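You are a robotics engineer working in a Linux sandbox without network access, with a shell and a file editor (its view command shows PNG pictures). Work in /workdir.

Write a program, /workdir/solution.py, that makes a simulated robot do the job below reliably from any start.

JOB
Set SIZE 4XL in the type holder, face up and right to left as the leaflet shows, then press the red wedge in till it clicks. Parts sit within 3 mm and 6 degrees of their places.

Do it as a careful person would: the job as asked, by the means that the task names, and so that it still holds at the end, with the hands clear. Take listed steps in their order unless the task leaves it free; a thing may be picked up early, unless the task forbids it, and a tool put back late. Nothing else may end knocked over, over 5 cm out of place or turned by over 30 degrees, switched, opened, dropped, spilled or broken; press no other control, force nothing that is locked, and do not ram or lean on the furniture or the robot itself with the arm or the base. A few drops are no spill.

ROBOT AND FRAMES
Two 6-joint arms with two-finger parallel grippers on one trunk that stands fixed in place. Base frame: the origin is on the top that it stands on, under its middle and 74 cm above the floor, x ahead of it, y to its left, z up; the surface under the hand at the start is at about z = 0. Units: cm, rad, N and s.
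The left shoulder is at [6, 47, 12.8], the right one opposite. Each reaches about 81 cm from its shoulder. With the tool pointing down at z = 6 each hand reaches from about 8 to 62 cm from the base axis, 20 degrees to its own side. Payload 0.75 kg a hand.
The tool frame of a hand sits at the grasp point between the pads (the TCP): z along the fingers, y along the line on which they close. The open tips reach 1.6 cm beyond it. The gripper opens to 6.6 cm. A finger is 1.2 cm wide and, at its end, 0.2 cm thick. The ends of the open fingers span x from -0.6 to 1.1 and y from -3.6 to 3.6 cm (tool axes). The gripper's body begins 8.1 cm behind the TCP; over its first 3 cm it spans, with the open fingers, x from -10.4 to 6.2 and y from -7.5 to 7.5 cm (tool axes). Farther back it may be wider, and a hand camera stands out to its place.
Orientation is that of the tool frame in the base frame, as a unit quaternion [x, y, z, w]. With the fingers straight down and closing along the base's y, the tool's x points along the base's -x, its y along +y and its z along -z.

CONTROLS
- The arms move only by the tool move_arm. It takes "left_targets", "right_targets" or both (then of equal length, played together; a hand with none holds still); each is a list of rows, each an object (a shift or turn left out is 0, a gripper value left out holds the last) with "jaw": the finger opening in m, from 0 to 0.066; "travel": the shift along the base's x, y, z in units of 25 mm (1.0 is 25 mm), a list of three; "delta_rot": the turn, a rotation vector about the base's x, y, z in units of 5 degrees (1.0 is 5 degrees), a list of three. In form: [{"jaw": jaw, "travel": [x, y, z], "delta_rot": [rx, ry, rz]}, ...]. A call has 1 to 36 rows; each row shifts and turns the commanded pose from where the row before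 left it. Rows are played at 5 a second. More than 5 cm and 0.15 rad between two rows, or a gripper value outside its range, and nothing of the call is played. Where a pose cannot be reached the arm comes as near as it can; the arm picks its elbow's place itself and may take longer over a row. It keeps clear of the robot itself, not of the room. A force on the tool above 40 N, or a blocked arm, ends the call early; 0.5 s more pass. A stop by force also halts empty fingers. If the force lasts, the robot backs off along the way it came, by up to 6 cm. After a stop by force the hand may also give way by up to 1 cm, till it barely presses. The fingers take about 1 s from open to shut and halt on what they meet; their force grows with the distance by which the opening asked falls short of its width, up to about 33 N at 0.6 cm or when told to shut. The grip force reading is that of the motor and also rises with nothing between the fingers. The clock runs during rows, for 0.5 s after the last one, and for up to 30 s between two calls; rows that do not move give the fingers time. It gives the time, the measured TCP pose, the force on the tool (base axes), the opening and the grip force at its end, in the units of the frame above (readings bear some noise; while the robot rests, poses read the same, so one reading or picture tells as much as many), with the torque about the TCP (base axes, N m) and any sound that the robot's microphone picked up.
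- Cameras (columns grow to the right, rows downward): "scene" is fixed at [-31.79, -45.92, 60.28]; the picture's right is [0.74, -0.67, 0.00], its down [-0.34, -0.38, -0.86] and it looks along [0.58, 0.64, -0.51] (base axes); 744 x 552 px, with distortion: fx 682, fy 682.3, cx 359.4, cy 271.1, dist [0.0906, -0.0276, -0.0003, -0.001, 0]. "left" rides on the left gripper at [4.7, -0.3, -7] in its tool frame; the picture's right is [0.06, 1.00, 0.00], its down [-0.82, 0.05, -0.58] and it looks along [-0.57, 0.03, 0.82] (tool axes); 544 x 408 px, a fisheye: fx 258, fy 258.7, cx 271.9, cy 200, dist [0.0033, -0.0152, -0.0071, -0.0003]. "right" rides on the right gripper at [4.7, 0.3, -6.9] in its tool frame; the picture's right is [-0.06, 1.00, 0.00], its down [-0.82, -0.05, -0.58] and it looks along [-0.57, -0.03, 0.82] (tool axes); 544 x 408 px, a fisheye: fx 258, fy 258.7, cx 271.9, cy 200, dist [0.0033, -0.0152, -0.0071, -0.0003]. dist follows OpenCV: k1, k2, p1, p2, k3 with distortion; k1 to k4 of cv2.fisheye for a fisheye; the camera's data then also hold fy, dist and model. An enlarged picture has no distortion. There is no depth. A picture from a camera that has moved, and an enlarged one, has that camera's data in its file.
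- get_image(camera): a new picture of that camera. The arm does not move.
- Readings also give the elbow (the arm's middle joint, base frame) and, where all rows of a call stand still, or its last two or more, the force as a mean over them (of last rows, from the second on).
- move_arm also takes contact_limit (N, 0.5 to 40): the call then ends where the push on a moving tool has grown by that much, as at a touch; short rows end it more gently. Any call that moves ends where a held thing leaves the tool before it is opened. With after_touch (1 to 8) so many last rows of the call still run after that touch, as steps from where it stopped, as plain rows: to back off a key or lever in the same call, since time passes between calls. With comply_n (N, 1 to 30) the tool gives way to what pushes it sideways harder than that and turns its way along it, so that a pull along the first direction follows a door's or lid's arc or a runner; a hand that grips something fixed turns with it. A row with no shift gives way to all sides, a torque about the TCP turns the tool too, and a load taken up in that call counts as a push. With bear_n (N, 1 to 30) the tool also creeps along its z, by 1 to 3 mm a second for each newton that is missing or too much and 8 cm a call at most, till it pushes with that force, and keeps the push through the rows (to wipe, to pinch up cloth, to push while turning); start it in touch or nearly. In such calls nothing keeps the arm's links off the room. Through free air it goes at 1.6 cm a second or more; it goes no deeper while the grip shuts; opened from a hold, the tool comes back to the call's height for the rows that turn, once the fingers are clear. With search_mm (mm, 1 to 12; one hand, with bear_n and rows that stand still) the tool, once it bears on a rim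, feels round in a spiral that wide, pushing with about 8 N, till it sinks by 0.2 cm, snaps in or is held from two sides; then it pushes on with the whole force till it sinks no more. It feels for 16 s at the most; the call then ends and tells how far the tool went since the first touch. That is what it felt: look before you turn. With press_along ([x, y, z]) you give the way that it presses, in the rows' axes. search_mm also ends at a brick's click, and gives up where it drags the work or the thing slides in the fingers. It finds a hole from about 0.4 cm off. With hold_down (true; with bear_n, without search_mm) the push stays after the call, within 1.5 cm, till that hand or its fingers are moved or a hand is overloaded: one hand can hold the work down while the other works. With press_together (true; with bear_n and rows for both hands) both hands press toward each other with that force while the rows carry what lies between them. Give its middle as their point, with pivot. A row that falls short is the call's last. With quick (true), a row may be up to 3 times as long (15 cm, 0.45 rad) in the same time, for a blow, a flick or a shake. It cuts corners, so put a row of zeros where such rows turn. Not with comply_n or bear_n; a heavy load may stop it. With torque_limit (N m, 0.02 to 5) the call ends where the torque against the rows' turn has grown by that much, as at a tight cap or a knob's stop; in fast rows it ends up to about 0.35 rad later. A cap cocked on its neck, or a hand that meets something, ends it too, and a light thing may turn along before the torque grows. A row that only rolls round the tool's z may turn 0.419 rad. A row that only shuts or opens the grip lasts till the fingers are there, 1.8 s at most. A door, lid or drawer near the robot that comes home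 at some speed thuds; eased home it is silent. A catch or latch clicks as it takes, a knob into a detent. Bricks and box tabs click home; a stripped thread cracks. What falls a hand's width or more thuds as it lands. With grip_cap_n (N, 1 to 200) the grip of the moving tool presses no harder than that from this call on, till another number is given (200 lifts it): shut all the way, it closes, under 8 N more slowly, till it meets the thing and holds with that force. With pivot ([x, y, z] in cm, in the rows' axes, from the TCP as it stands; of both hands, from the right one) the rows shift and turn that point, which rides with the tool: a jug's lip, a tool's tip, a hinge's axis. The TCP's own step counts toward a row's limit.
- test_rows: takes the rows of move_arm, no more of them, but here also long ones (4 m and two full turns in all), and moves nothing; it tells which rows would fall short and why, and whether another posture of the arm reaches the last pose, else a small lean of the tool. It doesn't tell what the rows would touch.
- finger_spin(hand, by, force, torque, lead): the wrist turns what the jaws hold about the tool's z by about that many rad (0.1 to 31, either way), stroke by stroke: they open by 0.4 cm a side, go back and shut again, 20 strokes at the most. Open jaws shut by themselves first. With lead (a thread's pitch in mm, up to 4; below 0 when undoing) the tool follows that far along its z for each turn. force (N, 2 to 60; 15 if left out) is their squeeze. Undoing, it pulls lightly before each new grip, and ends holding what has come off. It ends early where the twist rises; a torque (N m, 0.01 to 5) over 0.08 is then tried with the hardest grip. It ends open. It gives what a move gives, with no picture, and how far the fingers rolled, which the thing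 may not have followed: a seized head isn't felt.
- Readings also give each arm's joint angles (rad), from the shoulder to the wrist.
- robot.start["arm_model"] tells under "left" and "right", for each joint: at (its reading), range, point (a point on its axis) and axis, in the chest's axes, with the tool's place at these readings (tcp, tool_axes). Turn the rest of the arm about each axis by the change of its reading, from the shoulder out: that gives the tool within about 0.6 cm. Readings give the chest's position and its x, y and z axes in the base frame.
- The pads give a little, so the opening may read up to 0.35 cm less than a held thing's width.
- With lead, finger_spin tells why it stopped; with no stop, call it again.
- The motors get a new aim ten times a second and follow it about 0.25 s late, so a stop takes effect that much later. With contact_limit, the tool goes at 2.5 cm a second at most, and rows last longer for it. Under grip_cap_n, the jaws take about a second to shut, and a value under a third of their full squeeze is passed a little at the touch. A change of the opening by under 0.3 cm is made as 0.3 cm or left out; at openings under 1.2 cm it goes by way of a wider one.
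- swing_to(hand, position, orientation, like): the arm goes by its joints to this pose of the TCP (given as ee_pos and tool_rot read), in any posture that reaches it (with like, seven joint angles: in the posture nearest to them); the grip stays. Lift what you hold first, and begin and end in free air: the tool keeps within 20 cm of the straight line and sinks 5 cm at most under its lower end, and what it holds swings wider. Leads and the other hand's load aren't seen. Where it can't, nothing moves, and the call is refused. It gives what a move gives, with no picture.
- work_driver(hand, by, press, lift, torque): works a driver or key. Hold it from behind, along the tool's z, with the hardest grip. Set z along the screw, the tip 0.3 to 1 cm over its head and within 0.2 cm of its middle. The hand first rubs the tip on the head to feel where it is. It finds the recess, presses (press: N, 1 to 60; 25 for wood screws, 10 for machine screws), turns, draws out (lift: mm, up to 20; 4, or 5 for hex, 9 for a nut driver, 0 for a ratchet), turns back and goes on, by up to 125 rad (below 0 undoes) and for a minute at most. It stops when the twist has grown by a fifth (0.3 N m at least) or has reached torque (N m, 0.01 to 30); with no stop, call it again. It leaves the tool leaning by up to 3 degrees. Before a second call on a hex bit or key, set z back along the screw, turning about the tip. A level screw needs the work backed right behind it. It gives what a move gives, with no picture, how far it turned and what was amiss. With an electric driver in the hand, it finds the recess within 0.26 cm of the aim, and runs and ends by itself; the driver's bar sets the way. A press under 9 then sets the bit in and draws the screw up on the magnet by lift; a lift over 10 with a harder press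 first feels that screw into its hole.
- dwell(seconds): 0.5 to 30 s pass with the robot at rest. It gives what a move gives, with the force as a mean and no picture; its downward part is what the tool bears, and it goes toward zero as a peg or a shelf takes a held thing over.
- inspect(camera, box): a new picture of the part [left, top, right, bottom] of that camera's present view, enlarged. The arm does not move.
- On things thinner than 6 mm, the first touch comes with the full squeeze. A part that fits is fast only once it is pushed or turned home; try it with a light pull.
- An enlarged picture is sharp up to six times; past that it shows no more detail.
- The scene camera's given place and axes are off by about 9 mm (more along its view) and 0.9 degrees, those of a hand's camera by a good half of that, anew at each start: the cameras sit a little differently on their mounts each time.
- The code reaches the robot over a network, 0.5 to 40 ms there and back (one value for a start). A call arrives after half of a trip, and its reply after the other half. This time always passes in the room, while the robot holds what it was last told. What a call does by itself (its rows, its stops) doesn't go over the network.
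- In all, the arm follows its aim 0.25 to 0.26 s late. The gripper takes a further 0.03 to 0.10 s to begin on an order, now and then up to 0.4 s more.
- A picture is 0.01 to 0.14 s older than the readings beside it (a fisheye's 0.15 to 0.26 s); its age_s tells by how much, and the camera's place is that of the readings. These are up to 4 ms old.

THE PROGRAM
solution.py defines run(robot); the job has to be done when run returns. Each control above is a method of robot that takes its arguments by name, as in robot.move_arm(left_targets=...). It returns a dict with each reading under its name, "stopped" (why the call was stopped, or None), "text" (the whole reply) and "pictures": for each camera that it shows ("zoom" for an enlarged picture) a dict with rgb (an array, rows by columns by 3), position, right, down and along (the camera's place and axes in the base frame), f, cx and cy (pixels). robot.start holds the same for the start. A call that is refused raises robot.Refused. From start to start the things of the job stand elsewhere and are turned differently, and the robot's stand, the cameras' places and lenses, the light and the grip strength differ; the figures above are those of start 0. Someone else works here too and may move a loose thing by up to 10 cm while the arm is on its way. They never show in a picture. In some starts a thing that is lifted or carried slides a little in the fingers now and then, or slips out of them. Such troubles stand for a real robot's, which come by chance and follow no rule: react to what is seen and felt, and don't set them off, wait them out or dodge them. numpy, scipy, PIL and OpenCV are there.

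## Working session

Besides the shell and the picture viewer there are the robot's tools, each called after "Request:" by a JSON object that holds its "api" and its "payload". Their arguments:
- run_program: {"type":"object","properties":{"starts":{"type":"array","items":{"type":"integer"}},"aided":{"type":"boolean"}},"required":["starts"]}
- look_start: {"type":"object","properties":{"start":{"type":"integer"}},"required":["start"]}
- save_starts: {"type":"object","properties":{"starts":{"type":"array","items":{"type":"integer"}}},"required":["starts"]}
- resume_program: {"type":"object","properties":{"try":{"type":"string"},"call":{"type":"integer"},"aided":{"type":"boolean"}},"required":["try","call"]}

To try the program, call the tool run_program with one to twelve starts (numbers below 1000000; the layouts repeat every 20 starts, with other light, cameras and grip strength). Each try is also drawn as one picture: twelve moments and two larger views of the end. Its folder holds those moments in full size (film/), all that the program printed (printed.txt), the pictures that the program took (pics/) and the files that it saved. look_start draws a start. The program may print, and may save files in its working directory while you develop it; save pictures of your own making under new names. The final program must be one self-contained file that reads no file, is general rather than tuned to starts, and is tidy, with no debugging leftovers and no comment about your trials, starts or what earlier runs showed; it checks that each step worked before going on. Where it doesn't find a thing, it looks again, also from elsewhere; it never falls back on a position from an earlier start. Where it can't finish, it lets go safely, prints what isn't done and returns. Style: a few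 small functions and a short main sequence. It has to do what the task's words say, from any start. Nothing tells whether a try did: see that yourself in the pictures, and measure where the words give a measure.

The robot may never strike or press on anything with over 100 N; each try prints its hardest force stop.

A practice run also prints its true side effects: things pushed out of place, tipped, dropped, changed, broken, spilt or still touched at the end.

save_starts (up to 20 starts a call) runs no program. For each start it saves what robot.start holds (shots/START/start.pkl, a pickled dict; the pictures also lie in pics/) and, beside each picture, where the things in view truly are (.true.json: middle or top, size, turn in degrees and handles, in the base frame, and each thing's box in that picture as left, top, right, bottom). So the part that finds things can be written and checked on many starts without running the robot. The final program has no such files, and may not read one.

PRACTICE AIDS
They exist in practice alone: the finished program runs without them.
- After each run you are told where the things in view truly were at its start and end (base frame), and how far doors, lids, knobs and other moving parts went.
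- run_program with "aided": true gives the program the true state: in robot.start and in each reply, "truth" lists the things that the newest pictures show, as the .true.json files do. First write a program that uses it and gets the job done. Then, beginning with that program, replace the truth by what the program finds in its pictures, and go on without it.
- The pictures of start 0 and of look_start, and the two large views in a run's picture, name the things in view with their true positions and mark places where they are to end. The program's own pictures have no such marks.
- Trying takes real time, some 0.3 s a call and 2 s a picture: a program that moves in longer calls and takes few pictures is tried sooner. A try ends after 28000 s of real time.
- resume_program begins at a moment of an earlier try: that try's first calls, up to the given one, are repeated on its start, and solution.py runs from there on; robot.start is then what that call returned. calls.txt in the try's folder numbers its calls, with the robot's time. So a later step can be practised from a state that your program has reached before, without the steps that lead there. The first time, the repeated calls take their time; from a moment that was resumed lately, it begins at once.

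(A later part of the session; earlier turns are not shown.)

```bash
cd /workdir; cat src/50_plan.py
```

```text
# ---------------------------------------------------------------- the bench: looking and getting about

BODY = np.array([(x, side * y, z) for side in (1, -1) for x, y, z in (
    (3, 7.5, -8.1), (-3, 7.5, -8.1), (6.2, 3, -8.1), (-6, 3, -8.5), (-10.4, 3, -9.5), (-10.4, 0, -9.5), (5.7, 0, -7))])
FINGERS = np.concatenate([finger_corners(side, 2.7, length)[4:] for side in (1, -1) for length in (4, 6)])
SHOULDERS = np.array([(6, 47, 6), (6, -47, 6)])
CRUISE = 14.5    # a height of the TCP at which a held part passes over everything
CELLS = [(26, 5), (25, -15), (42, -17), (42, -34), (25, -34), (9, -30), (9, -15), (12, 0),
         (42, 0), (42, 17), (25, 20), (42, 34), (25, 34), (9, 30), (9, 16)]
LOOKALIKES = {    # pieces of the holder that have a part's colour
    "wedge": [box((-1.7, 5.75, RIM), (1.7, 6.65, RIM))],
    "blank": [box((-x, -y, 0), (x, y, z)) for x, y, z in ((1.73, 6.6, RIM), (3.44, 7.52, 0.82), (1.19, 9.77, 0.54))]}
Lead = collections.namedtuple("Lead", "kind point oddness")


def cruising(tool):
    return raised(tool, max(0, CRUISE - tool[2, 3]))


def off_mast(points):
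    """The distances from the robot's mast, which leans back."""
    return np.hypot(points[:, 0] + 0.4 * np.maximum(points[:, 2] - 9, 0), points[:, 1])


def reaches(hand, tool, spare=1):
    return all(hand.arm.posture(hand.as_read(frame), spare) is not None for frame in (cruising(tool), tool))


def close_up(hand, name, part, reach):
    return hand.picture(carry(part, middle(name)), (3.2 if name == "wedge" else 2.1) + reach)


class Bench:
    """The two hands and what they have seen of the table."""
    CORNER = np.array([-15, -60])    # of the map, whose cells are 1 cm wide

    def __init__(self, robot):
        self.hands = [Hand(robot, "right"), Hand(robot, "left")]
        self.holder = None
        self.row = []    # the poses of the parts that are set, in the holder's frame
        self.strays = []    # parts that have to come out again because one before them is missing
        self.tried = []    # the grips that have been tried on the present part, each with its place
        self.locked = False
        self.leads = []
        self.bare = np.zeros((80, 120), np.uint8)
        self.gaps = np.zeros((80, 120))    # how far the table is bare round each cell

    def cells(self, points):
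        return tuple(np.clip(np.rint(points[..., :2] - self.CORNER).astype(int), 0, (79, 119)).T)

    def room(self, tool, at_holder=False):
        """How far the gripper keeps off the table, the things on it and the robot."""
        points = carry(tool, BODY if at_holder else np.r_[BODY, FINGERS])
        z, wrist = points[:, 2], carry(tool, [(0, 0, -8), (0, 0, -19)])
        margins = [z - np.where(self.gaps[self.cells(points)] > 1.5, 1.2, 3.8),
                   off_mast(points) - np.where(z < 12, 6, 4.5), off_mast(wrist) - 8.7,
                   np.linalg.norm(wrist[0] - SHOULDERS, axis=1) - 19]
        if self.holder is not None:
            local = carry(inverse(self.holder), points)
            margins += [(np.abs(local) - (2, 6.9, 7.3)).max(axis=1),
                        np.maximum(14 + 0.6 * z - local[:, 0], z - 28)]    # the leaflet
        return np.concatenate(margins).min()

    def other(self, hand):
        return self.hands[hand is self.hands[0]]

    def holding(self):
        return next((hand for hand in self.hands if hand.held is not None), None)

    def park(self, hand):
        spot = pose((22, 33 * hand.sign, 24)) @ DOWN
        if np.linalg.norm(offset(hand.tool, spot)[:3]) > 4:
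            hand.move(cruising(hand.tool))
            hand.move(pose((max(0, 16 - hand.tool[0, 3]), 3 * hand.sign, 0)) @ hand.tool)
            hand.move(spot)

    def travel(self, hand, tool):
        """Go up, across and down to a pose, in front of the mast and with the other hand out of the way."""
        self.park(self.other(hand))
        start, end = cruising(hand.tool), cruising(tool)
        if np.linalg.norm(offset(start, end) / [5, 5, 50, .4, .4, .4]) > 1:
            ahead = [pose((max(0, 16 - frame[0, 3]), 0, 0)) @ frame for frame in (start, end)]
            for stop in [start, *ahead, end]:
                far = np.linalg.norm(offset(hand.tool, stop) / [1, 1, 1, .1, .1, .1]) > 2
                if far and hand.arm.posture(hand.as_read(stop), 0) is not None:
                    hand.move(stop)
        hand.move(tool)

    def viewpoints(self, hand, point, distance):
        """The tool poses from which a hand's camera looks down on a point, each with a measure of awkwardness."""
        for lean, yaw in itertools.product((0, 15, -15, 28), range(-180, 180, 30)):
            sight = pose(point) @ turned(z=yaw) @ turned(y=-lean) @ DOWN @ turned(y=-12)
            tool = sight @ pose((0, 0, -distance)) @ turned(y=12) @ pose(-hand.lens[:3, 3])
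            if self.room(tool) > 1 and reaches(hand, tool):
                yield abs(lean) / 5 + abs(hand.arm.posture(hand.as_read(tool))[5] - hand.joints[5]), tool

    def look(self, point, distance, radius, hands=None):
        """Take a picture of a point from above, best with the first or the nearer hand. Returns hand and view."""
        hands = hands or sorted(self.hands, key=lambda hand: -hand.sign * point[1])
        options = [(effort + 5 * rank, hand, tool) for rank, hand in enumerate(hands)
                   for effort, tool in self.viewpoints(hand, point, distance)]
        if not options:
            return None, None
        _, hand, tool = min(options, key=lambda option: option[0])
        self.travel(hand, tool)
        return hand, hand.picture(point, radius)

    def survey(self, cell, hands=None):
        """Look over a stretch of the table and note what it shows. Returns the new leads."""
        hand, view = self.look((cell[0], cell[1], 2), 30, 13.5, hands)
        if view is None:
            return []
        top = TopView(view, 2.3)
        if self.holder is None:
            match = max(spot_holder(top), key=lambda match: match.share, default=None)
            self.holder = hand.level(match.frame) if match and match.share > 0.7 else None
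        self.chart(view)
        letters = list(spot_letters(top))
        leads = [Lead(name, carry(frame, (0, 0, FACE)), 0) for name, frame in letters]
        leads += [Lead(colour, blob.frame[:3, 3], 0.1 + oddness(colour, blob))
                  for colour in ("grey", "red", "brass") for blob in spot_blocks(top, colour, letters)]
        self.leads += leads
        return leads

    def chart(self, view):
        """Note where a picture shows bare table."""
        ground = TopView(view, 0)
        grid = np.dstack(np.mgrid[:80, :120]) + self.CORNER
        pixels = (grid - ground.origin[:2]) * ground.SCALE
        shown, bare = (sample(cv2.blur(mask.astype(np.float32), (20, 20)), pixels)
                       for mask in (ground.shown, ground.mask("table")))
        self.bare[shown > 0.99] = bare[shown > 0.99] > 0.7
        self.gaps = cv2.distanceTransform(self.bare, cv2.DIST_L2, 5)

    def printed(self, lead):
        """Whether a lead lies on the label or the leaflet, or is off the bench."""
        x, y, _ = carry(inverse(self.holder), lead.point)
        on_label = lead.kind in GLYPHS and lead.point[2] < 1.5 and abs(x - 10.5) < 4 and abs(y) < 8
        return on_label or x > 19 or abs(lead.point[1]) > 44

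    def failures(self, point):
        """How often the present part has been tried for round a point."""
        return sum(np.linalg.norm((point - place)[:2]) < 3.5 for _, place in self.tried)

    def distrust(self, lead):
        lookalike = lead.kind in ("grey", "red") and self.over_holder(lead.point, 3)
        return lead.oddness + self.failures(lead.point) + lookalike

    def find(self, name):
        """Follow up the leads to a part, then search the table anew. Returns the hand that sees it and its pose."""
        own = [lead for lead in self.leads[::-1] if lead.kind == name and not self.printed(lead)]
        last = own[0].point[:2] if own else np.array(CELLS[0])
        cells = sorted(CELLS, key=lambda cell: np.linalg.norm(cell - last))
        rounds = itertools.chain([own or self.leads[::-1]], map(self.survey, [last] + cells + cells[::-1]))
        for count, leads in enumerate(rounds):
            tried = []
            for lead in sorted(leads, key=self.distrust):
                fresh = all(np.linalg.norm((lead.point - point)[:2]) > 3 for point in tried)
                likely = lead.kind in (name, colour_of(name)) and lead.oddness < (1.2 if count <= len(cells) else 3)
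                if likely and fresh and not self.printed(lead) and len(tried) < 4:
                    tried.append(lead.point)
                    hand, part = self.examine(name, lead.point)
                    if part is not None:
                        return hand, part
        raise Trouble("it is nowhere to be seen")

    def look_for(self, name, point, hands):
        """Look closely for a part round a point. Returns the hand that looked and the part's pose or None."""
        point = np.array([point[0], point[1], 6.7 if self.over_holder(point) else 2.3])
        hand, view = self.look(point, 18, 6, hands)
        if view and name in LOOKALIKES and self.over_holder(point, 7):
            holder = refit_holder(hand.picture(carry(self.holder, (0, 0, RIM)), 8.5), self.holder, self.row)
            for piece in LOOKALIKES[name] if holder.share > 0.6 else ():
                view.hide(carry(holder.frame, piece))
        return hand, view and recognise(view, name, point[2])

    def examine(self, name, point, hands=None):
        """Like look_for, but makes sure of what shows only at the picture's edge, and of the way round it is."""
        hand, part = self.look_for(name, point, hands)
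        if part is not None and np.linalg.norm((carry(part, middle(name)) - point)[:2]) > 4:
            hand, part = self.look_for(name, carry(part, middle(name)), hands)
        if part is not None:
            part = laid_flat(name, orient(close_up(hand, name, part, 0.3), name, part))
            self.note(name, part)
        return hand, part

    def over_holder(self, point, margin=0):
        return (np.abs(carry(inverse(self.holder), point)[:2]) - margin < (2, 6.9)).all()

    def note(self, name, part):
        self.leads = [lead for lead in self.leads if lead.kind != name] + [Lead(name, carry(part, middle(name)), -1)]


# ---------------------------------------------------------------- choosing grips

Grip = collections.namedtuple("Grip", "hand held steps effort")    # held: the part's pose in the tool frame
BITE = 0.7    # how far the fingertips reach down a part's sides


def holds(name, part):
    """The ways to hold a part as it stands or lies, each with the tool's lean and a measure of awkwardness."""
    for across, angle, flip in itertools.product((0, 90), range(-180, 180, 10), (1, -1)):
        turn = turned(z=across) @ turned(x=angle) @ turned(z=90 * flip) @ DOWN
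        lean = tilt(part @ turn @ DOWN)
        camera_low = (part @ turn)[2, 0] < -0.1
        if abs((part @ turn)[2, 1]) > 0.5 or lean > (36 if tilt(part) < 30 or camera_low else 57):
            continue
        if tilt(part) < 30:    # the fingers must not overhang the side that will meet the row
            flare = np.tan(np.radians(angle) + np.arctan(0.194 if flip > 0 else 0.335))
            overhang = 0.5 / np.cos(np.radians(angle)) + BITE * flare - WIDTH[name] / 2
            free = across or name == ROW[0]
            tip = (0, 0 if free else np.clip(overhang, 0, WIDTH[name] / 2), SHOULDER[name] - BITE)
        else:
            half = half_height(name, part)
            tip = middle(name) + part[2, :3] * max(half - BITE, 0.25 + 0.5 * np.sin(np.radians(lean)) - half)
        effort = lean / 30 + 0.2 * ((part @ turn)[2, 0] > 0.1) + across / 300
        yield inverse(pose(tip) @ turn @ pose((0, 0, -TIP))), effort


def rests(name, held):
    """The ways in which a held part can be put on the table, most upright first, as poses over the origin."""
    for rest in RESTS:
        part = pose((0, 0, half_height(name, rest))) @ rest @ pose(-middle(name))
        if carry(part @ inverse(held), BODY)[:, 2].min() > 1.2:
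            yield part


def steps_left(bench, hand, name, held, spare=1):
    """0 if a part can be set from this hold, else how many times at least it has to be put down."""
    tool = inverse(held)
    lean = np.degrees(np.arctan2(tool[1, 2], -tool[2, 2]))    # toward the row's start
    seated = bench.holder @ seat(name) @ tool
    slack = 8 * (1 - spare)
    if abs(tool[0, 1]) > 0.95 and -31 - slack < lean < (31 if name == ROW[0] else 21) + slack:
        if bench.room(seated, at_holder=True) > -slack / 10 and reaches(hand, seated, spare):
            return 0
    return 1 + min((round(tilt(part) / 90) for part in rests(name, held)), default=3)


def grips(bench, name, part, hands, spare=1):
    """The ways to hold a part, best first, whether or not they can be reached where it is."""
    options = []
    for hand, (held, effort) in itertools.product(hands, holds(name, part)):
        steps = steps_left(bench, hand, name, held, spare)
        inward = held[0, 1] * seat(name)[1, 3] < 0    # the camera would not be over the slot's nearer end
        options.append(Grip(hand, held, steps, effort + inward * (0.5 if name == "wedge" else 0.15)))
    return sorted(options, key=lambda grip: (grip.steps, grip.effort))


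def choose_grip(bench, name, part, hands):
    """The best grip that can be reached, and the part's pose that it refers to."""
    def cost(option):
        grip, twin = option
        room = bench.room(raised(twin, -lowest * (lowest < 0.9)) @ inverse(grip.held), in_slot)
        failures = sum(old.hand is grip.hand and np.allclose(old.held, grip.held, atol=0.3) for old, _ in bench.tried)
        return 5 * grip.steps + grip.effort + failures + 12 * max(0, -room)

    lowest = carry(part, corners(name))[:, 2].min()
    in_slot = bench.over_holder(part[:3, 3])
    twins = [part]
    if name == "blank" and tilt(part) > 60:    # either end of it may go up
        twins.append(swivelled(name, part, x=180))
    elif name in EITHER_WAY:
        twins = [twin for twin in (part, swivelled(name, part, z=180)) if not in_slot or twin[1, 1] > -0.5]
    for grip, twin in sorted(((grip, twin) for twin in twins for grip in grips(bench, name, twin, hands)), key=cost):
        if reaches(grip.hand, twin @ inverse(grip.held)):
            return grip, twin
    raise Trouble("it is out of reach")


def choose_rest(bench, hand, name, steps):
    """A pose on bare table for the held part, from which it can be taken in a better grip."""
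    spots = [np.array([x, y, 0]) for x in range(12, 46, 2) for y in range(-38, 40, 2)]
    spots = [spot for spot in spots if bench.gaps[bench.cells(spot)] > 4 and not bench.failures(spot)
             and np.linalg.norm(spot - SHOULDERS, axis=1).min() > 26]
    spots.sort(key=lambda spot: np.linalg.norm(spot[:2] - hand.tool[:2, 3]) - 4 * min(bench.gaps[bench.cells(spot)], 8))
    fallback = None
    for spare in (1.8, 1.1):
        for rest in rests(name, hand.held):
            better = [grip for grip in grips(bench, name, rest, bench.hands, spare) if grip.steps < steps][:12]
            for spot, yaw in itertools.product(spots, range(0, 360, 20)):
                part = pose(spot) @ turned(z=yaw) @ rest
                ways = [(grip.hand, part @ inverse(grip.held)) for grip in better]
                tool = part @ inverse(hand.held)
                if fallback is None and bench.room(tool) > 0 and reaches(hand, tool):
                    fallback = part
                if any(reaches(other, way, spare) and bench.room(way) > 0 for other, way in ways) \
                        and bench.room(tool) > 0 and reaches(hand, tool):
                    return part
    if fallback is None:
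        raise Trouble("there is no room to put it down")
    return fallback
```

```bash
cd /workdir; cat src/60_work.py
```

```text
# ---------------------------------------------------------------- taking and putting down

OPEN = 2.7


def measure(hand, name, part, reach):
    """A part's match in a close picture, given that it is up to reach off a pose."""
    match = refit_part(close_up(hand, name, part, reach), name, part, reach)
    if match.share < 0.58:
        raise Trouble("it is not where it was")
    return match


def squared(held):
    """A part's pose in the tool frame, as the closed pads leave it: centred and flat between them."""
    across = np.argmax(np.abs(held[1, :3]))
    axis = held[:3, across] * np.sign(held[1, across])
    held = pose(held[:3, 3], pose(turn=np.cross(axis, (0, 1, 0)))[:3, :3] @ held[:3, :3])
    return pose((0, -carry(held, (0, 0, 1))[1], 0)) @ held


def pinched(name, held):
    """Whether the pads have a part between them."""
    pad, ends = carry(inverse(held), (0, 0, TIP - 0.2)), corners(name)[[0, -1]]
    return np.linalg.norm(pad - np.clip(pad, *ends)) < 0.45


def fit_held(view, name, tool, held):
    """The match of a part between the pads, where it may have slid or swivelled from a pose in the tool frame."""
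    across = np.abs(held[1, :3])
    doubt = np.r_[0.3 - 0.29 * across, 0.006 + 0.06 * across]
    best = fit_part(view, name, [tool @ squared(held)], 0, doubt)
    for angles, reach, enough in ((range(-9, 10, 9), 0.5, 0.78), (range(-45, 46, 9), 1.3, 0.62)):
        if best.share < enough:
            guesses = [tool @ squared(inverse(tool) @ guess) for angle in angles
                       for guess in in_depth(view, tool @ turned(y=angle) @ held, middle(name), reach, 0.24)]
            match = fit_part(view, name, guesses, (0, reach), doubt)
            if match.merit > best.merit + 4 and pinched(name, inverse(tool) @ match.frame):
                best = match
    return best


def measure_held(hand, name):
    match = fit_held(close_up(hand, name, hand.tool @ hand.held, 0.5), name, hand.tool, hand.held)
    if match.share < 0.45:
        raise Trouble("it does not show in the fingers")
    hand.held = inverse(hand.tool) @ match.frame


def measure_resting(hand, name, part, reach):
    """Measure a part that rests on something. One that stands also shows which way is up."""
    part, share, _ = measure(hand, name, part, reach)
    return hand.level(part) if tilt(part) < 30 and share > 0.72 else laid_flat(name, part)


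def over(name, part, grip, height):
    """The tool pose of a grip, raised till the fingertips are so high over the part."""
    grasp = part @ inverse(grip.held)
    return raised(grasp, carry(part, corners(name))[:, 2].max() + height - carry(grasp, (0, 0, TIP))[2])


def draw_near(bench, name, part, grip):
    """Go to a few cm over a part. Returns its pose as seen from there."""
    bench.travel(grip.hand, over(name, part, grip, 3))
    return measure_resting(grip.hand, name, part, 2.5)


def aim(name, part, grip):
    """Bring the open fingers to rest just over a part. Returns its pose."""
    for _ in range(5):
        grip.hand.settle(over(name, part, grip, 0.9), 0.14)
        part = measure_resting(grip.hand, name, part, 0.5)
        if (np.abs(offset(grip.hand.tool, over(name, part, grip, 0.9))) < (.2, .2, .35, .09, .09, .09)).all():
            return part
    raise Trouble("the fingers could not be brought over it")


def grasp(name, part, grip):
    """Lower the fingers round a part, close them and lift it."""
    hand, tool = grip.hand, part @ inverse(grip.held)
    hand.move(tool, pace=0.4)
    if hand.tool[2, 3] - tool[2, 3] > 0.5:
        raise Trouble("the fingers did not get down to it")
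    part = measure(hand, name, part, 0.4).frame
    miss = offset(hand.tool, part @ inverse(grip.held))
    print(' miss', miss[:3], end='')  # DEBUG
    if abs(miss[2]) > 0.3:
        hand.shift((0, 0, max(miss[2], miss[2] / 2)), pace=0.2)
    held = inverse(hand.tool) @ part
    hand.jaw(0)
    if abs(hand.width + 0.12 - np.abs(squared(held)[1, :3]) @ (DEPTH, WIDTH[name], FACE)) > 0.3:
        raise Trouble("the fingers did not close on it as they should")
    hand.held = held
    hand.shift((0, 0, 3), pace=0.7)


def pick(bench, name):
    """Find a part and take it. Returns the hand that holds it."""
    hand, part = bench.find(name)
    grip, part = choose_grip(bench, name, part, bench.hands)
    if grip.hand is not hand:
        hand, seen = grip.hand, bench.examine(name, part[:3, 3], [grip.hand])[1]
        grip, part = choose_grip(bench, name, part if seen is None else seen, [hand])
    hand.jaw(OPEN)
    if name == "wedge" and tilt(part) < 30:    # which way round it stands shows only from the side
        part = draw_near(bench, name, part, grip)
        grip, part = choose_grip(bench, name, orient(close_up(hand, name, part, 0), name, part), [hand])
    bench.tried.append((grip, part[:3, 3]))
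    grasp(name, aim(name, draw_near(bench, name, part, grip), grip), grip)
    return hand


def release(bench, hand, name):
    bench.note(name, hand.tool @ hand.held)
    bench.tried, hand.held = [], None
    hand.jaw(hand.width + 1.5)
    hand.shift((0, 0, 3.5), pace=0.6)


def put_down(bench, hand, name, steps):
    """Stand or lay the held part on bare table, where it can be taken in a grip with fewer steps left."""
    bench.survey(choose_rest(bench, hand, name, steps)[:2, 3], [hand])
    part = choose_rest(bench, hand, name, steps)
    bench.tried.append((Grip(hand, hand.held, steps, 0), part[:3, 3]))
    bench.travel(hand, raised(part, 6) @ inverse(hand.held))
    with contextlib.suppress(Trouble):
        measure_held(hand, name)
    hand.move(raised(part, 2.2) @ inverse(hand.held), pace=1)
    hand.bear_down(3)
    release(bench, hand, name)


# ---------------------------------------------------------------- setting the row

HOVER = 2.7    # a height over the seat that is clear of the row


def holder_view(bench, hand, along, radius):
    view = hand.picture(carry(bench.holder, (0, along, RIM)), radius)
    if hand.held is not None:
        view.hide(carry(hand.tool @ hand.held, corners(ROW[len(bench.row)])))
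    return view


def sight_holder(bench, hand, view):
    """Find the holder anew, as a hand sees it from where it is. Returns its pose in that view."""
    match = refit_holder(view, bench.holder, bench.row)
    print(f" H{match.share:.2f}", end="")  # DEBUG
    if match.share < 0.75:
        raise Trouble("the holder does not show clearly")
    bench.holder = hand.level(match.frame)
    return match.frame


def sight_slot(bench, hand, along):
    """Refine the holder's pose from close by, where only its place across the slot shows well."""
    def refit(frame):
        guesses = [frame @ pose((x, 0, 0)) for x in np.arange(-1.2, 1.3, 0.08)]
        outline = functools.partial(holder_outline, row=bench.row)
        return register(view, guesses, outline, (.3, .003, .15, .0003, .015, .03), 0)

    view = holder_view(bench, hand, along, 6)
    match = refit(bench.holder)
    if match.share < 0.6:    # it may be nearer or farther than it seemed from afar
        other = max(map(refit, in_depth(view, match.frame, (0, along, RIM), 0.8, 0.25)), key=lambda match: match.share)
        match = other if other.share > match.share + 0.13 else match
    if match.share < 0.4:
        raise Trouble("the slot does not show clearly")
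    print(f' s{match.share * 100:.0f}', end='')  # DEBUG
    bench.holder = match.frame


def held_miss(bench, hand, place):
    """How far the held part is past a pose in the holder's frame."""
    return offset(place, inverse(bench.holder) @ hand.tool @ hand.held)


def bring(bench, hand, place, pace):
    hand.move(bench.holder @ place @ inverse(hand.held), pace)


def rise(bench, hand, entry):
    hand.shift((0, 0, HOVER - held_miss(bench, hand, entry)[2]), pace=0.6)


def line_up(bench, hand, name, entry):
    """Bring the held part to rest just over the slot. Returns False if something is in its way."""
    bring(bench, hand, raised(entry, HOVER + 0.8), 1.5)
    sight_slot(bench, hand, entry[1, 3])
    measure_held(hand, name)
    for attempt in range(6):
        hand.settle(bench.holder @ raised(entry, HOVER) @ inverse(hand.held), (.2, .07, .25))
        bring(bench, hand, raised(entry, 1.4), 0.25)
        if held_miss(bench, hand, entry)[2] > 1.85:
            return False
        sight_slot(bench, hand, entry[1, 3])
        measure_held(hand, name)
        miss = held_miss(bench, hand, raised(entry, 1.4))
        print('', miss[:3], end='')  # DEBUG
        if (np.abs(miss) < np.array([.11, .3, .5, .06, .035, .04]) * (1 + attempt // 3)).all():
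            return True
        rise(bench, hand, entry)
    raise Trouble("it could not be lined up with the slot")


def sink(bench, hand, name, force):
    """Set the held part on the slot's floor, feeling for the slot if it is on the rim. Returns whether it is down."""
    hand.bear_down(force)
    if not hand.clicked and held_miss(bench, hand, seat(name))[2] > 0.4:
        print(' rim', held_miss(bench, hand, seat(name))[:3], end='')  # DEBUG
        hand.feel_for_hole()
        hand.bear_down(force)
    print(' down', held_miss(bench, hand, seat(name))[:3], end='')  # DEBUG
    return hand.clicked or held_miss(bench, hand, seat(name))[2] < 0.45


def slide_past(bench, hand, name, past):
    """Slide the held part along the slot, aiming so far past its seat."""
    way = past - held_miss(bench, hand, seat(name))[1]
    if way * past > 0:
        hand.shift(bench.holder[:3, 1] * way + (0, 0, 0.05), pace=0.15)
    print(' slid', held_miss(bench, hand, seat(name))[:3], end='')  # DEBUG


def lower(bench, hand, name):
    """Lower the held part into the slot and seat it: a type against the row, the wedge against the slot's end."""
    _, short, height = held_miss(bench, hand, seat(name))[:3]
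    if name != "wedge":
        hand.shift((0, 0, 0.2 - height), pace=0.25)
    elif short > 0.15:    # the wedge has no room beside its seat
        slide_past(bench, hand, name, -0.05)
    if not sink(bench, hand, name, 4):
        return False
    slide_past(bench, hand, name, 0.25 if name == "wedge" else -0.12)
    return sink(bench, hand, name, 3)


def sight_end(bench, hand, name):
    """Carry the held part over the holder and find that, from where one of its ends shows beside the fingers."""
    tool = bench.holder @ raised(seat(name), 7) @ inverse(hand.held)
    lens = inverse(bench.holder) @ tool @ pose(hand.lens[:3, 3])
    end = 7 * np.sign(lens[1, 0])
    way = end - (lens[1, 3] + (4 - lens[2, 3]) * lens[1, 2] / lens[2, 2])
    stops = (pose(bench.holder[:3, 1] * way * share) @ tool for share in (1, 0.7, 0.4))
    bench.travel(hand, next((stop for stop in stops if reaches(hand, stop, 0.3)), tool))
    sight_holder(bench, hand, holder_view(bench, hand, end / 2, 10))


def insert(bench, hand, name):
    sight_end(bench, hand, name)
    short = max([0] + [place[1, 3] - seat(other)[1, 3] for other, place in zip(ROW, bench.row)][-1:])
    hand.clicked = False
    for gap in (0, 0.5) if name == "wedge" else (0.8, 1.2):
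        entry = pose((0, short + gap, 0)) @ seat(name)
        if line_up(bench, hand, name, entry) and lower(bench, hand, name):
            return
        rise(bench, hand, entry)
    raise Trouble("it would not go into the slot")


def press_knob(bench, hand):
    """Press on the wedge's knob with the closed fingertips."""
    knob = carry(bench.holder @ seat("wedge"), (0, 0, KNOB))
    tool = pose(knob, hand.tool[:3, :3]) @ pose((0, 0, -TIP))
    hand.move(raised(tool, 2), pace=0.6)
    hand.jaw(0)
    hand.settle(raised(tool, 1), 0.15)
    hand.bear_down(3)
    hand.ease()
    hand.bear_down(25)
    hand.shift((0, 0, 3), pace=0.6)
    hand.jaw(OPEN)


def press_home(bench, hand):
    """Press the wedge straight in and let go. If that takes more force than the grip bears, press on its knob."""
    hand.ease()
    hand.bear_down(17)
    print(' pressed', hand.clicked, held_miss(bench, hand, seat("wedge"))[:3], end='')  # DEBUG
    release(bench, hand, "wedge")
    if not hand.clicked:
        press_knob(bench, hand)
    if not hand.clicked:
        raise Trouble("it did not click")
    bench.locked = True


def look_at_row(bench, hands, seen):
    """Look at the holder from above and add the parts that stand in it as they should to those seen."""
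    hand, view = bench.look(carry(bench.holder, (0, 0, FLOOR + FACE)), 17, 9.5, hands)
    if view is not None:
        holder = sight_holder(bench, hand, view)
        for name in ROW[:len(bench.row)]:
            place = None if name in seen else spot_set_part(view, holder, name)
            if place is not None:
                seen[name] = place


def check_row(bench, hand):
    """Cut the row back to the parts that are seen in their places, by one hand or the other."""
    names = ROW[:len(bench.row)]
    seen = {"blank": seat("blank")} if "blank" in names[:-1] else {}    # it hardly shows between two letters
    for hands in ([hand, bench.other(hand)], [bench.other(hand)]):
        if len(seen) < len(names):
            with contextlib.suppress(Trouble):
                look_at_row(bench, hands, seen)
    print('')  # DEBUG
    bench.row = [seen[name] for name in itertools.takewhile(seen.__contains__, names)]
    bench.strays = [name for name in names[len(bench.row):] if name in seen]


def set_part(bench, name):
    """Bring a part to its seat, or to a place on the table where no single grip leads there."""
    hand = bench.holding() or pick(bench, name)
    measure_held(hand, name)
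    steps = steps_left(bench, hand, name, hand.held, spare=0.4)
    print('\n' + name, hand.side, 'steps', steps, 'tip', carry(inverse(hand.held), (0, 0, TIP)), 'z', inverse(hand.held)[:3, 2], 'cam', hand.held[0, 1].round(), end='')  # DEBUG
    if steps or bench.strays:
        put_down(bench, hand, name, max(steps, 1))
        bench.strays = bench.strays[:-1]
        print(' put down')  # DEBUG
        return
    insert(bench, hand, name)
    if name == "wedge":
        press_home(bench, hand)
    else:
        release(bench, hand, name)
    bench.row.append(seat(name))
    check_row(bench, hand)


def recover(bench, name):
    """After a mishap: rise clear, and note where a part that has slipped out will have come down."""
    for hand in bench.hands:
        with contextlib.suppress(Trouble):
            if hand.held is not None:
                hand.jaw(0)
                if hand.width < 0.4:
                    bench.note(name, hand.tool @ hand.held)
                    hand.held = None
            if hand.held is None:
                hand.jaw(max(hand.width, OPEN))
            hand.shift((0, 0, np.clip(CRUISE - hand.tool[2, 3], 0, 4)), pace=0.7)


# ---------------------------------------------------------------- the job

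TRIES = 14    # for each part


def get_ready(bench):
    """Calibrate the cameras and look over the whole table."""
    for hand in bench.hands:
        bench.park(hand)
    for hand in bench.hands:
        calibrate(hand)
        hand.jaw(6.6)
    for cell in itertools.chain(CELLS, itertools.takewhile(lambda _: bench.holder is None, np.add(CELLS, 5))):
        bench.survey(cell)
    if bench.holder is None:
        raise Trouble("the holder was not found")


def set_row(bench):
    """Set one part after the other, till the wedge has locked the row."""
    tries = collections.Counter()
    while not bench.locked:
        name = (bench.strays or [ROW[len(bench.row)]])[-1]
        tries[name] += 1
        hand = bench.holding()
        if tries[name] > TRIES + 3 * bool(hand):
            raise Trouble(f"too many tries with {name}")
        try:
            if hand and (tries[name] % 4 == 0 or tries[name] > TRIES):    # this hold leads nowhere
                put_down(bench, hand, name, 1)
            else:
                set_part(bench, name)
        except (Trouble, ValueError, cv2.error) as trouble:
            print(f"{name}: {trouble}")
            recover(bench, name)


def run(robot):
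    bench = Bench(robot)
    try:
        get_ready(bench)
        set_row(bench)
    except Trouble as trouble:
        print(f"Stopped: {trouble}")
    for hand in bench.hands:
        with contextlib.suppress(Trouble):
            bench.park(hand)
    missing = ROW[len(bench.row):]
    print(f"Not seen in place: {', '.join(missing)}" if missing else "The row is set and the wedge has clicked.")
```

```bash
cd /workdir; cat dev/debug.py dev/lib.py dev/mb.py dev/ls.py dev/build.sh dev/resume.py; cat dev/t_false.py
```

```text
# ---- dev hooks
import pickle, sys
np.set_printoptions(precision=2, suppress=True, linewidth=200)
LOG = []
_View_init = View.__init__
def _init(self, picture, camera):
    _View_init(self, picture, camera)
    p = dict(picture); p['rgb'] = cv2.imencode('.jpg', p['rgb'], [1, 95, cv2.IMWRITE_JPEG_SAMPLING_FACTOR, cv2.IMWRITE_JPEG_SAMPLING_FACTOR_444])[1]
    self.entry = dict(pic=p, camera=camera, fits=[], tag='')
    LOG.append(self.entry)
    if len(LOG) % 40 == 0: _dump()
View.__init__ = _init
def _mask(view):
    view.entry['shown'] = cv2.imencode('.png', (view.shown * 255).astype(np.uint8))[1]
_register = register
def register(view, guesses, outline, doubt, reach):
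    m = _register(view, guesses, outline, doubt, reach); f, q = m[:2]
    view.entry['fits'].append(dict(frame=f, q=q, guess=guesses[len(guesses) // 2], edges=outline(carry(inverse(f), view.eye)).astype(np.float32)))
    _mask(view)
    return m
_picture = Hand.picture
def _pic(self, point, radius):
    v = _picture(self, point, radius)
    f = sys._getframe(1)
    while f.f_code.co_name in ('close_up', 'look', 'look_for'): f = f.f_back
    v.entry.update(side=self.side, tool=self.tool, reading=self.reading, width=self.width, mount=self.mount, held=self.held,
                   tag=f.f_code.co_name, clock=self.reply['clock'], point=np.array(point), row=list(BENCH[0].row) if BENCH else [],
                   holder=BENCH[0].holder if BENCH else None)
    _mask(v)
    return v
Hand.picture = _pic
BENCH = []
_Bench_init = Bench.__init__
def _binit(self, robot):
    _Bench_init(self, robot); BENCH.append(self)
Bench.__init__ = _binit
_play_rows = Hand.play_rows
def _pr(self, rows, **o):
    global NOW
    try: _play_rows(self, rows, **o)
    finally: NOW = self.reply['clock']
Hand.play_rows = _pr
NOW = 0
_print = print
def print(*a, **k):
    _print(*a, **k)
    if k.get('end') is None and a and str(a[0]).strip(): _print(f'      @{NOW:.0f} pic {len(LOG)}')
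def _dump():
    with open('log.pkl', 'wb') as f: pickle.dump(LOG, f)
_run = run
def run(robot):
    try:
        _run(robot)
    finally:
        _dump()
# keep the reply short: details go to a file, troubles to stdout
import io
_DETAIL = open('detail.txt', 'w')
def print(*a, **k):
    s = io.StringIO(); _print(*a, file=s, **k); s = s.getvalue()
    if s.endswith('\n'): s = s[:-1] + f' @{NOW:.0f} p{len(LOG)}\n'
    _DETAIL.write(s); _DETAIL.flush()
    if sys._getframe(1).f_code.co_name in ('set_row', 'run'): _print(s[:90] + s[90:][-16:], end='')
import sys,pickle,glob,cv2,numpy as np,time
sys.path.insert(0,'/workdir/dev')
from show import mont
np.set_printoptions(precision=2,suppress=True,linewidth=220)
exec(''.join(open(f).read() for f in sorted(glob.glob('/workdir/src/*.py'))))
NAME={'letter s type':'S','letter i type':'I','letter z type':'Z','letter e type':'E','figure four type':'4','letter x type':'X','letter l type':'L','letter t type':'T','letter m type':'M','blank type':'blank','locking wedge':'wedge'}
def load(r): return pickle.load(open(f'/workdir/runs/{r}/log.pkl','rb'))
def view(e):
    p=dict(e['pic']); p['rgb']=cv2.imdecode(p['rgb'],1)
    v=View(p,e['tool']@e['mount']@inverse(e['tool'])@camera_pose(p))
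    for s in(1,-1): v.hide(carry(e['tool'],finger_corners(s,e['width'],5)))
    return v
def draw(v,frame,edges,im=None,col=(255,0,255)):
    im=v.rgb.copy() if im is None else im
    for u in v.pixels(carry(frame,edges[:,0])):
        if np.abs(u).max()<5000: cv2.circle(im,tuple(np.rint(u*8).astype(int)),7,col,-1,cv2.LINE_AA,3)
    return im
def view2(e):
    p=dict(e['pic']); p['rgb']=cv2.imdecode(p['rgb'],1)
    v=View(p,e['camera'] if 'camera' in e else e['correction']@camera_pose(p)); v.shown=cv2.imdecode(e['shown'],0).astype(np.float32)/255
    return v
def overlay(e):
    v=view2(e); im=v.rgb.copy()
    for f,c in zip(e['fits'],[(255,0,255),(0,255,255),(255,255,0),(0,255,0)]*20):
        E=f['edges']; draw(v,f['frame'],E[v.shows(carry(f['frame'],E[:,0]))] if len(E) else E,im,c)
    return im
def rebuild(run,upto):
    class R: start=pickle.load(open(f"/workdir/shots/{int(run.split('start')[1])%20}/start.pkl",'rb'))
    b=Bench(R); L=load(run)
    for e in L[:upto+1]:
        if e['tag']=='survey': b.chart(view2(e))
        h=b.hands[e['side']=='left']; h.skew=e['tool'][:3,:3]@e['reading'][:3,:3].T; h.reading=e['reading']; h.held=e['held']
        b.holder=e['holder']; b.row=e['row']
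    return b,L
exec(open('/workdir/dev/lib.py').read())
# mb.py cols size run:idx,idx ...   (the fit with the best merit-like score only)
ims=[];tags=[]
for a in sys.argv[3:]:
    r,ii=a.split(':'); L=load(r.replace('s','_start'))
    for i in map(int,ii.split(',')):
        e=L[i]; f=dict(e); fits=e['fits'][-3:]
        f['fits']=sorted(fits,key=lambda f:-(f['q']-.5)*len(f['edges']))[:1]
        ims.append(overlay(f)); tags.append(f"{r}:{i} {e['tag'][:9]} "+' '.join(f"{x['q']*100:.0f} t{tilt(x['frame']):.0f}" for x in f['fits']))
mont(ims,'/workdir/dev/a.png',int(sys.argv[1]),int(sys.argv[2]),tags)
exec(open('/workdir/dev/lib.py').read())
L=load(sys.argv[1]); a,b=(map(float,sys.argv[2:4]) if len(sys.argv)>2 else (0,1e9))
print(' | '.join(f"{i} {e['side'][0]} {e['tag'][:7]} t{e['clock']:.0f} "+','.join(f"{f['q']*100:.0f}" for f in e['fits'][-3:]) for i,e in enumerate(L) if a<=e['clock']<=b))
#!/bin/bash
cd /workdir; cat src/*.py "$@" dev/debug.py > solution.py; python -c "import solution" && python -m pyflakes solution.py 2>/dev/null | head

def resumed(robot, run, idx):
    """A bench as it was at a picture of an earlier run."""
    now = robot.start
    class R:
        start = pickle.load(open(f"/workdir/shots/{int(run.split('start')[1])}/start.pkl", 'rb'))
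        def __getattr__(self, k): return getattr(robot, k)
    b = Bench(R()); L = pickle.load(open(f'/workdir/runs/{run}/log.pkl', 'rb'))
    for e in L[:idx + 1]:
        h = b.hands[e['side'] == 'left']
        if e['tag'] == 'survey':
            p = dict(e['pic']); p['rgb'] = cv2.imdecode(p['rgb'], 1); v = View(p, e['camera']); LOG.pop()
            v.shown = cv2.imdecode(e['shown'], 0).astype(np.float32) / 255; b.chart(v)
        h.skew = e['tool'][:3, :3] @ e['reading'][:3, :3].T; h.mount = e['mount']
        for o in b.hands: o.held = None
        h.held = e['held']; b.holder = e['holder']; b.row = e['row']
    for o in b.hands: o.read(now); o.clicked = False
    return b, h
exec(open('/workdir/dev/lib.py').read())
import os
R=[]
def topshare(top,name,frame):
    up=np.argmax(np.abs(frame[2,:3])); size=np.array([DEPTH,WIDTH[name],SHOULDER[name]])/2
    P=box(-.6*size,.6*size); P=np.r_[P,P/2]; P[:,up]=size[up]*np.sign(frame[2,up]); P=carry(frame,P+middle(name))
    e=top.view.eye; P=e+(P-e)*((top.origin[2]-e[2])/(P[:,2:]-e[2]))
    px=(P-top.origin)[:,:2]*top.SCALE
    return sample((top.mask(colour_of(name))&top.shown).astype(np.float32),px[None]).mean()
for d in sorted(glob.glob('/workdir/runs/03*_start*'))+sorted(glob.glob('/workdir/runs/024*_start*')):
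    run=os.path.basename(d); L=load(run)
    for i,e in enumerate(L):
        if e['tag']=='examine' and not(L[i-1]['tag']=='examine' and abs(L[i-1]['clock']-e['clock'])<.01):
            v=view2(e); top=TopView(v,e['point'][2]); letters=list(spot_letters(top))
            want=ROW[len(e['row'])] if len(e['row'])<9 else 'wedge'
            for name in ('I','X','blank','wedge'):
                for blob in spot_blocks(top,colour_of(name),letters):
                    m=refit_part(v,name,fit_block(v,name,blob).frame,.75)
                    if m.share>.62:
                        off=np.linalg.norm((carry(m.frame,middle(name))-e['point'])[:2])
                        R.append((run,i,name,m.frame,m.share))
                        print(run[1:].replace('_start','s'),i,'want',want,'as',name,f'q{m.share*100:.0f} tilt{tilt(m.frame):.0f} z{carry(m.frame,middle(name))[2]:.1f} off{off:.1f} top{topshare(top,name,m.frame):.2f} odd{oddness(colour_of(name),blob):.1f}',flush=True)
pickle.dump(R,open('/tmp/false.pkl','wb'))
```

```bash
cd /workdir; export OMP_NUM_THREADS=1; cat runs/038_start36/detail.txt | cut -c1-220; python dev/ls.py 038_start36 440 760; python dev/mb.py 4 400 038s36:108,109,110,111,112,113,114,115,116,117,118,119
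```

```text
 miss [-0.03  0.03 -0.37]
S right steps 0 tip [ 0.01 -0.06  1.76] z [-0.   -0.02 -1.  ] cam 1.0 H0.97 s95 s91 [-0.05 -0.02 -0.11] down [0.06 0.9  0.07] slid [ 0.02 -0.01  0.06] down [ 0.01 -0.02  0.05] H0.98 S92 -0.03 @154 p29
 miss [-0.05 -0.12 -0.37]
I left steps 0 tip [0.01 0.21 1.79] z [-0.    0.01 -1.  ] cam -1.0 H0.98 s68 s68 [ 0.25  0.1  -0.28] s60 [-0.03  0.21 -0.33] down [ 0.01  0.86 -0.22] slid [ 0.09  0.18 -0.23] down [ 0.1   0.18 -0.22] H0.98 S100 -0.01 I10
 miss [-0.07  0.03  0.01]
Z right steps 0 tip [-0.    0.05  1.27] z [ 0.   -0.01 -1.  ] cam -1.0 H0.94 s86 s86 [ 0.08 -0.04 -0.13] down [-0.    0.88  0.08] slid [-0.01  0.09  0.08] down [-0.    0.03  0.09] H0.95 S100 -0.01 I100 0.02 Z99 0.06 @319
 miss [ 0.09 -0.08 -0.07]
E left steps 0 tip [-0.01  0.21  1.43] z [ 0.  0. -1.] cam 1.0 H0.95 s95 s94 [-0.09  0.03  0.1 ] down [0.01 0.81 0.25] slid [0.07 0.26 0.25] down [0.07 0.24 0.25] H0.99 S100 -0.03 I100 -0.01 Z99 -0.01 E100 0.03 @378 p70
 miss [-0.06 -0.02  0.01]
blank left steps 0 tip [0.01 0.13 1.35] z [-0.   -0.01 -1.  ] cam -1.0 H0.95 s90 s93 [-0.05 -0.03  0.06] down [-0.05  0.81 -0.25] slid [ 0.08  0.16 -0.22] down [ 0.07  0.13 -0.22] H0.99 S100 -0.00 I100 0.01 Z99 0.01 E100
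 miss [-0.01  0.01 -0.01]
4 right steps 0 tip [-0.01  0.11  1.35] z [ 0.    0.18 -0.98] cam -1.04: stopped in row 5 (right hand): the held thing left the tool; the commanded pose is now the measured one @464 p88
 miss [-0.33  0.24 -0.05]
4 right steps 2 tip [-0.01 -0.12  0.79] z [-0.   -1.    0.01] cam 0.0 put down @516 p99
 miss [-0.02  0.25 -0.13]
4 right steps 1 tip [-0.01  0.16  1.11] z [ 0.   -0.79 -0.61] cam 1.04: stopped in row 5 (right hand): the held thing left the tool; the commanded pose is now the measured one @563 p109
 miss [ 0.02  0.11 -0.06]
4 right steps 1 tip [0.57 0.   1.25] z [-0.78 -0.   -0.63] cam 0.0 put down @658 p127
 miss [ 0.1   0.12 -0.06]
4 right steps 2 tip [-0.21  0.01  0.95] z [0.98 0.   0.19] cam 0.0 put down @874 p169
 miss [ 0.1  -0.06  0.25]
4 right steps 1 tip [-0.05 -0.    1.12] z [ 0.74  0.   -0.68] cam 0.0 put down @928 p177
 miss [ 0.02  0.   -0.16]
4 right steps 0 tip [-0.01 -0.02  1.56] z [ 0.   -0.18 -0.98] cam -1.0 H0.92 s71 s86 [ 0.05 -0.19 -0.54] s85 [-0.09 -0.02 -0.11] down [-0.    0.83 -0.07] slid [-0.01  0.15 -0.06] down [-0.01  0.09 -0.06] H0.96 S100 -0.01
X: it is not where it was @1014 p195
 miss [ 0.03 -0.09  0.05]
X left steps 0 tip [-0.01  0.12  1.24] z [ 0.    0.18 -0.98] cam 1.0 H0.99 s77 s60 [-0.04  0.02 -0.14] down [ 0.07  0.86 -0.3 ] slid [ 0.2   0.19 -0.29] down [ 0.18  0.19 -0.29] H0.99 S99 -0.05 I100 -0.03 Z99 -0.02 E100 
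 miss [-0.02  0.04 -0.09]
L right steps 0 tip [-0.    0.11  1.43] z [ 0.    0.01 -1.  ] cam -1.0 H0.96 s81 s88 [-0.   -0.07  0.08] down [-0.04  0.79 -0.01] slid [-0.06  0.1   0.03] down [-0.07  0.03  0.02] H0.92 S99 -0.01 I100 0.01 Z99 0.01 E98 0
 miss [0.14 0.24 0.16]
wedge right steps 0 tip [-0.01  0.13  1.47] z [ 0.    0.01 -1.  ] cam -1.0 H0.99 s85 s91 [0.09 0.11 0.02] slid [-0.08  0.02  1.22] down [-0.02 -0.08  0.17] slid [-0.02 -0.08  0.16] down [-0.01 -0.08  0.16] pressed False 
The row is set and the wedge has clicked. @1276 p239
82 r examine t448 98 | 83 r examine t448 97,52 | 84 r measure t452 98 | 85 r measure t456 93 | 86 r measure t458 79,79,79 | 87 r measure t462 94 | 88 r examine t472  | 89 r survey t474  | 90 r survey t477  | 91 r examine t480 71,69,90 | 92 r examine t480  | 93 r measure t483 80,81,82 | 94 r measure t486 85 | 95 r measure t488 84,85,84 | 96 r measure t491 47,90 | 97 r survey t499  | 98 r measure t502 89 | 99 r examine t518 72,73,86 | 100 r examine t518  | 101 r measure t532 85,89 | 102 r measure t535 73,67,72 | 103 r measure t537 86 | 104 r measure t540 81,82,83 | 105 r measure t542 76,78,81 | 106 r measure t545 80 | 107 r survey t554  | 108 r measure t562 84 | 109 r examine t576  | 110 r survey t578  | 111 r survey t579  | 112 r survey t582  | 113 r survey t587  | 114 r examine t589 84,90,85 | 115 r survey t593  | 116 r survey t598  | 117 r examine t602 89,84,90 | 118 r examine t602  | 119 r measure t614 79,88 | 120 r measure t618 71,70,82 | 121 r measure t620 74,75,75 | 122 r measure t624 69,69,69 | 123 r measure t626 67,67,67 | 124 r measure t630 70,70 | 125 r survey t636  | 126 r measure t643 58,67,67 | 127 r examine t665  | 128 r survey t667  | 129 r survey t669  | 130 r survey t672  | 131 r survey t678  | 132 r survey t683  | 133 r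 survey t687  | 134 r examine t691  | 135 r survey t697  | 136 r survey t704  | 137 r survey t710  | 138 l survey t719  | 139 l survey t723  | 140 l survey t729  | 141 l survey t733  | 142 l survey t738  | 143 l survey t744  | 144 l survey t747  | 145 l survey t748  | 146 l survey t752  | 147 l survey t757 
```

View /workdir/dev/a.png

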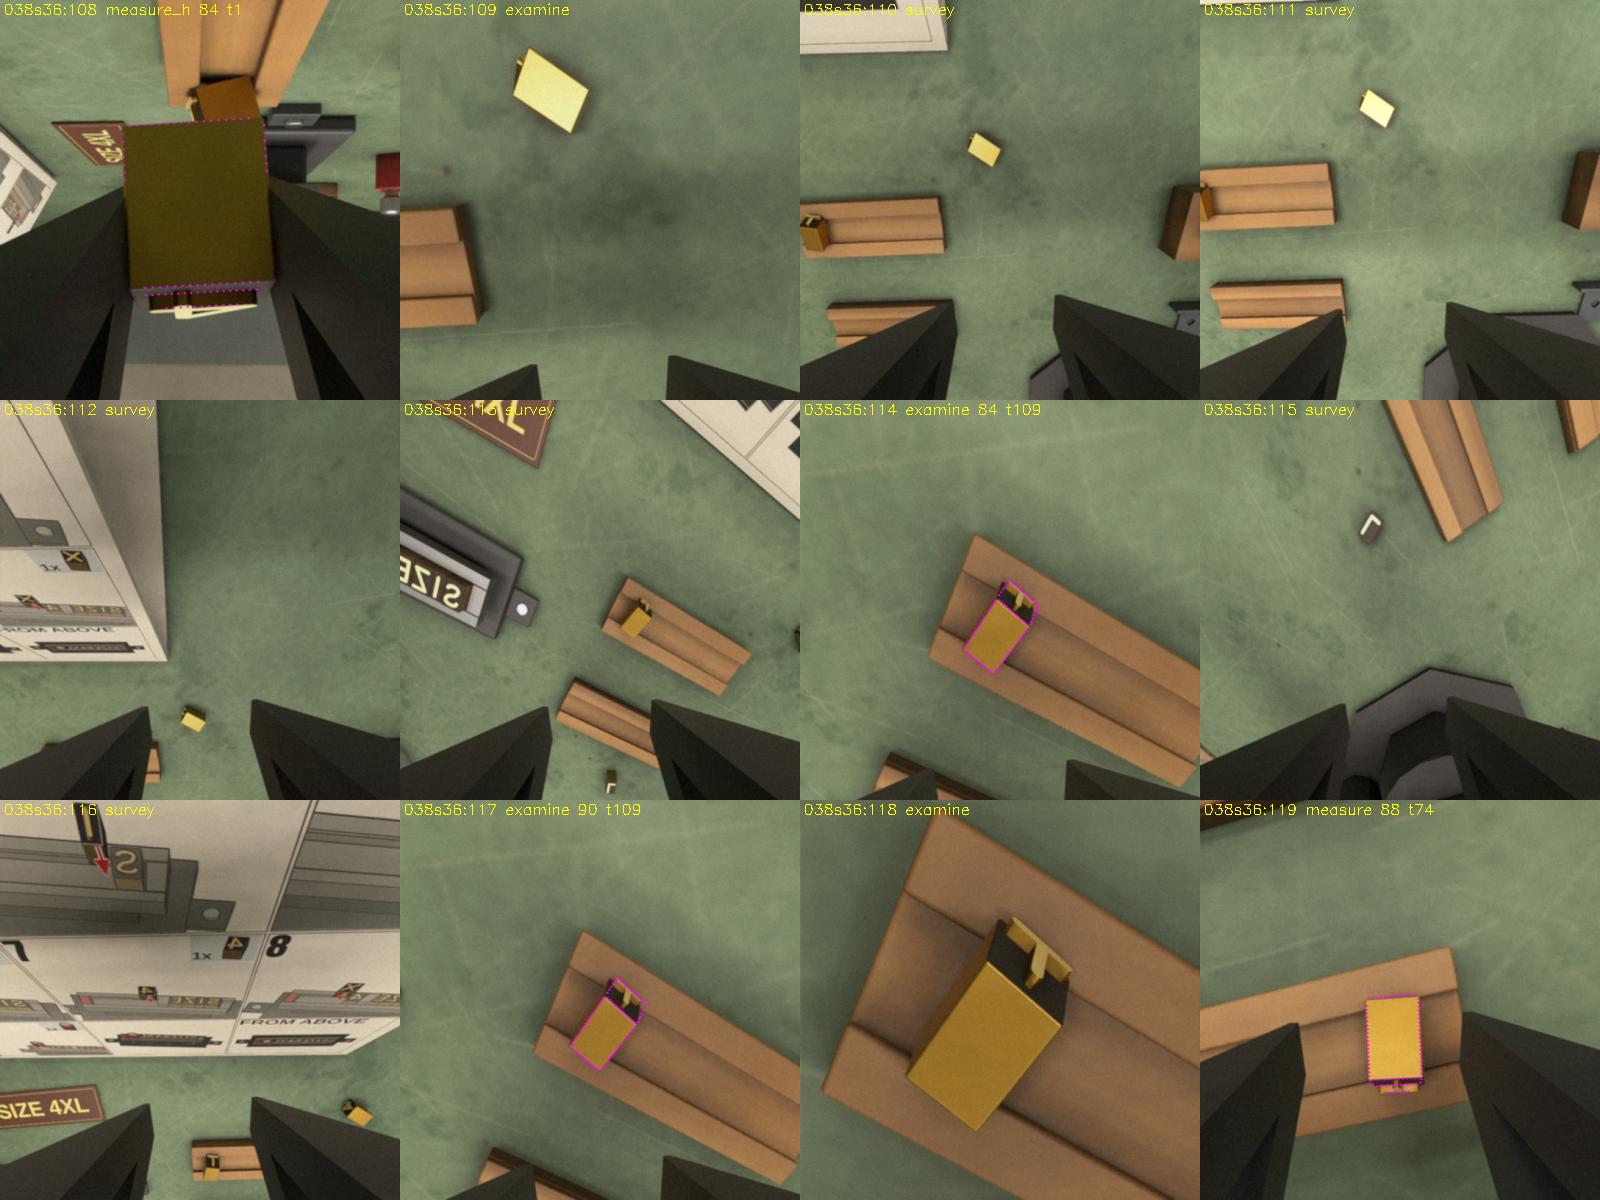

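```bash
cd /workdir; export OMP_NUM_THREADS=1; python dev/ls.py 038_start36 0 100; python dev/m.py 2>&1 | tail -2; cat dev/m.py; grep -n -i -A12 "^16\|start 16\|layout 16" dev/tab.txt | head -40; ls shots/16 shots/16/pics; ls runs/038_start36
```

```text
0 r calibra t10 100 | 1 l calibra t14 98 | 2 l survey t20 99 | 3 r survey t29  | 4 r survey t33  | 5 r survey t36  | 6 r survey t40  | 7 r survey t45  | 8 r survey t52  | 9 r survey t58  | 10 r survey t62  | 11 l survey t72  | 12 l survey t75  | 13 l survey t79  | 14 l survey t83  | 15 l survey t89  | 16 l survey t96 
                                      ~~~~~~~~^^^
IndexError: list index out of range
exec(open('/workdir/dev/lib.py').read())
# m.py cols size run:idx,idx ...   (best fit of each picture only)
ims=[];tags=[]
for a in sys.argv[3:]:
    r,ii=a.split(':'); L=load(r.replace('s','_start'))
    for i in map(int,ii.split(',')):
        e=L[i]; f=dict(e); fits=e['fits']
        if fits: f['fits']=[fits[-1]] if e['tag'] in('examine',) else sorted(fits,key=lambda f:-f['q'])[:1] if len(fits[0]['edges'])>250 and e['tag']!='look_at_row' else fits[-4:]
        ims.append(overlay(f)); tags.append(f"{r}:{i} {e['tag'][:9]} "+' '.join(f"{x['q']*100:.0f}" for x in f['fits']))
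mont(ims,'/workdir/dev/a.png',int(sys.argv[1]),int(sys.argv[2]),tags)
273:== start 16 [31.12, 16.69, 26.73] [34.17, -8.73, 22.99] [-22.84  58.09  64.86]
274-    blank type       [23.0, 19.9, 1.0]  83.0  
275-    figure four type [32.2, -22.2, 1.2]  173.0  
276-    letter e type    [28.1, 30.7, 1.2]  -113.0  
277-    letter i type    [34.5, 10.9, 1.2]  93.0  
278-    letter l type    [11.5, -25.0, 1.2]  110.0  
279-    letter m type    [18.0, 20.5, 2.4]  -90.0  
280-    letter s type    [28.8, -30.2, 1.2]  31.0  
281-    letter t type    [27.5, -18.3, 2.4]  -90.0  
282-    letter x type    [17.7, 28.6, 1.2]  -13.0  
283-    letter z type    [14.9, -11.1, 1.2]  48.0  
284-    locking wedge    [14.9, 2.1, 2.0] [1.8, 1.8, 4.0] -60.0  
285-    sample label     [34.0, -1.0, 0.1] [12.5, 4.0, 0.2] -87.0  
shots/16:
pics
start.pkl

shots/16/pics:
000_left.json
000_left.png
000_left.true.json
000_right.json
000_right.png
000_right.true.json
000_scene.json
000_scene.png
000_scene.true.json
calls.txt
detail.txt
film
film.png
log.pkl
pics
printed.txt
solution.py
```

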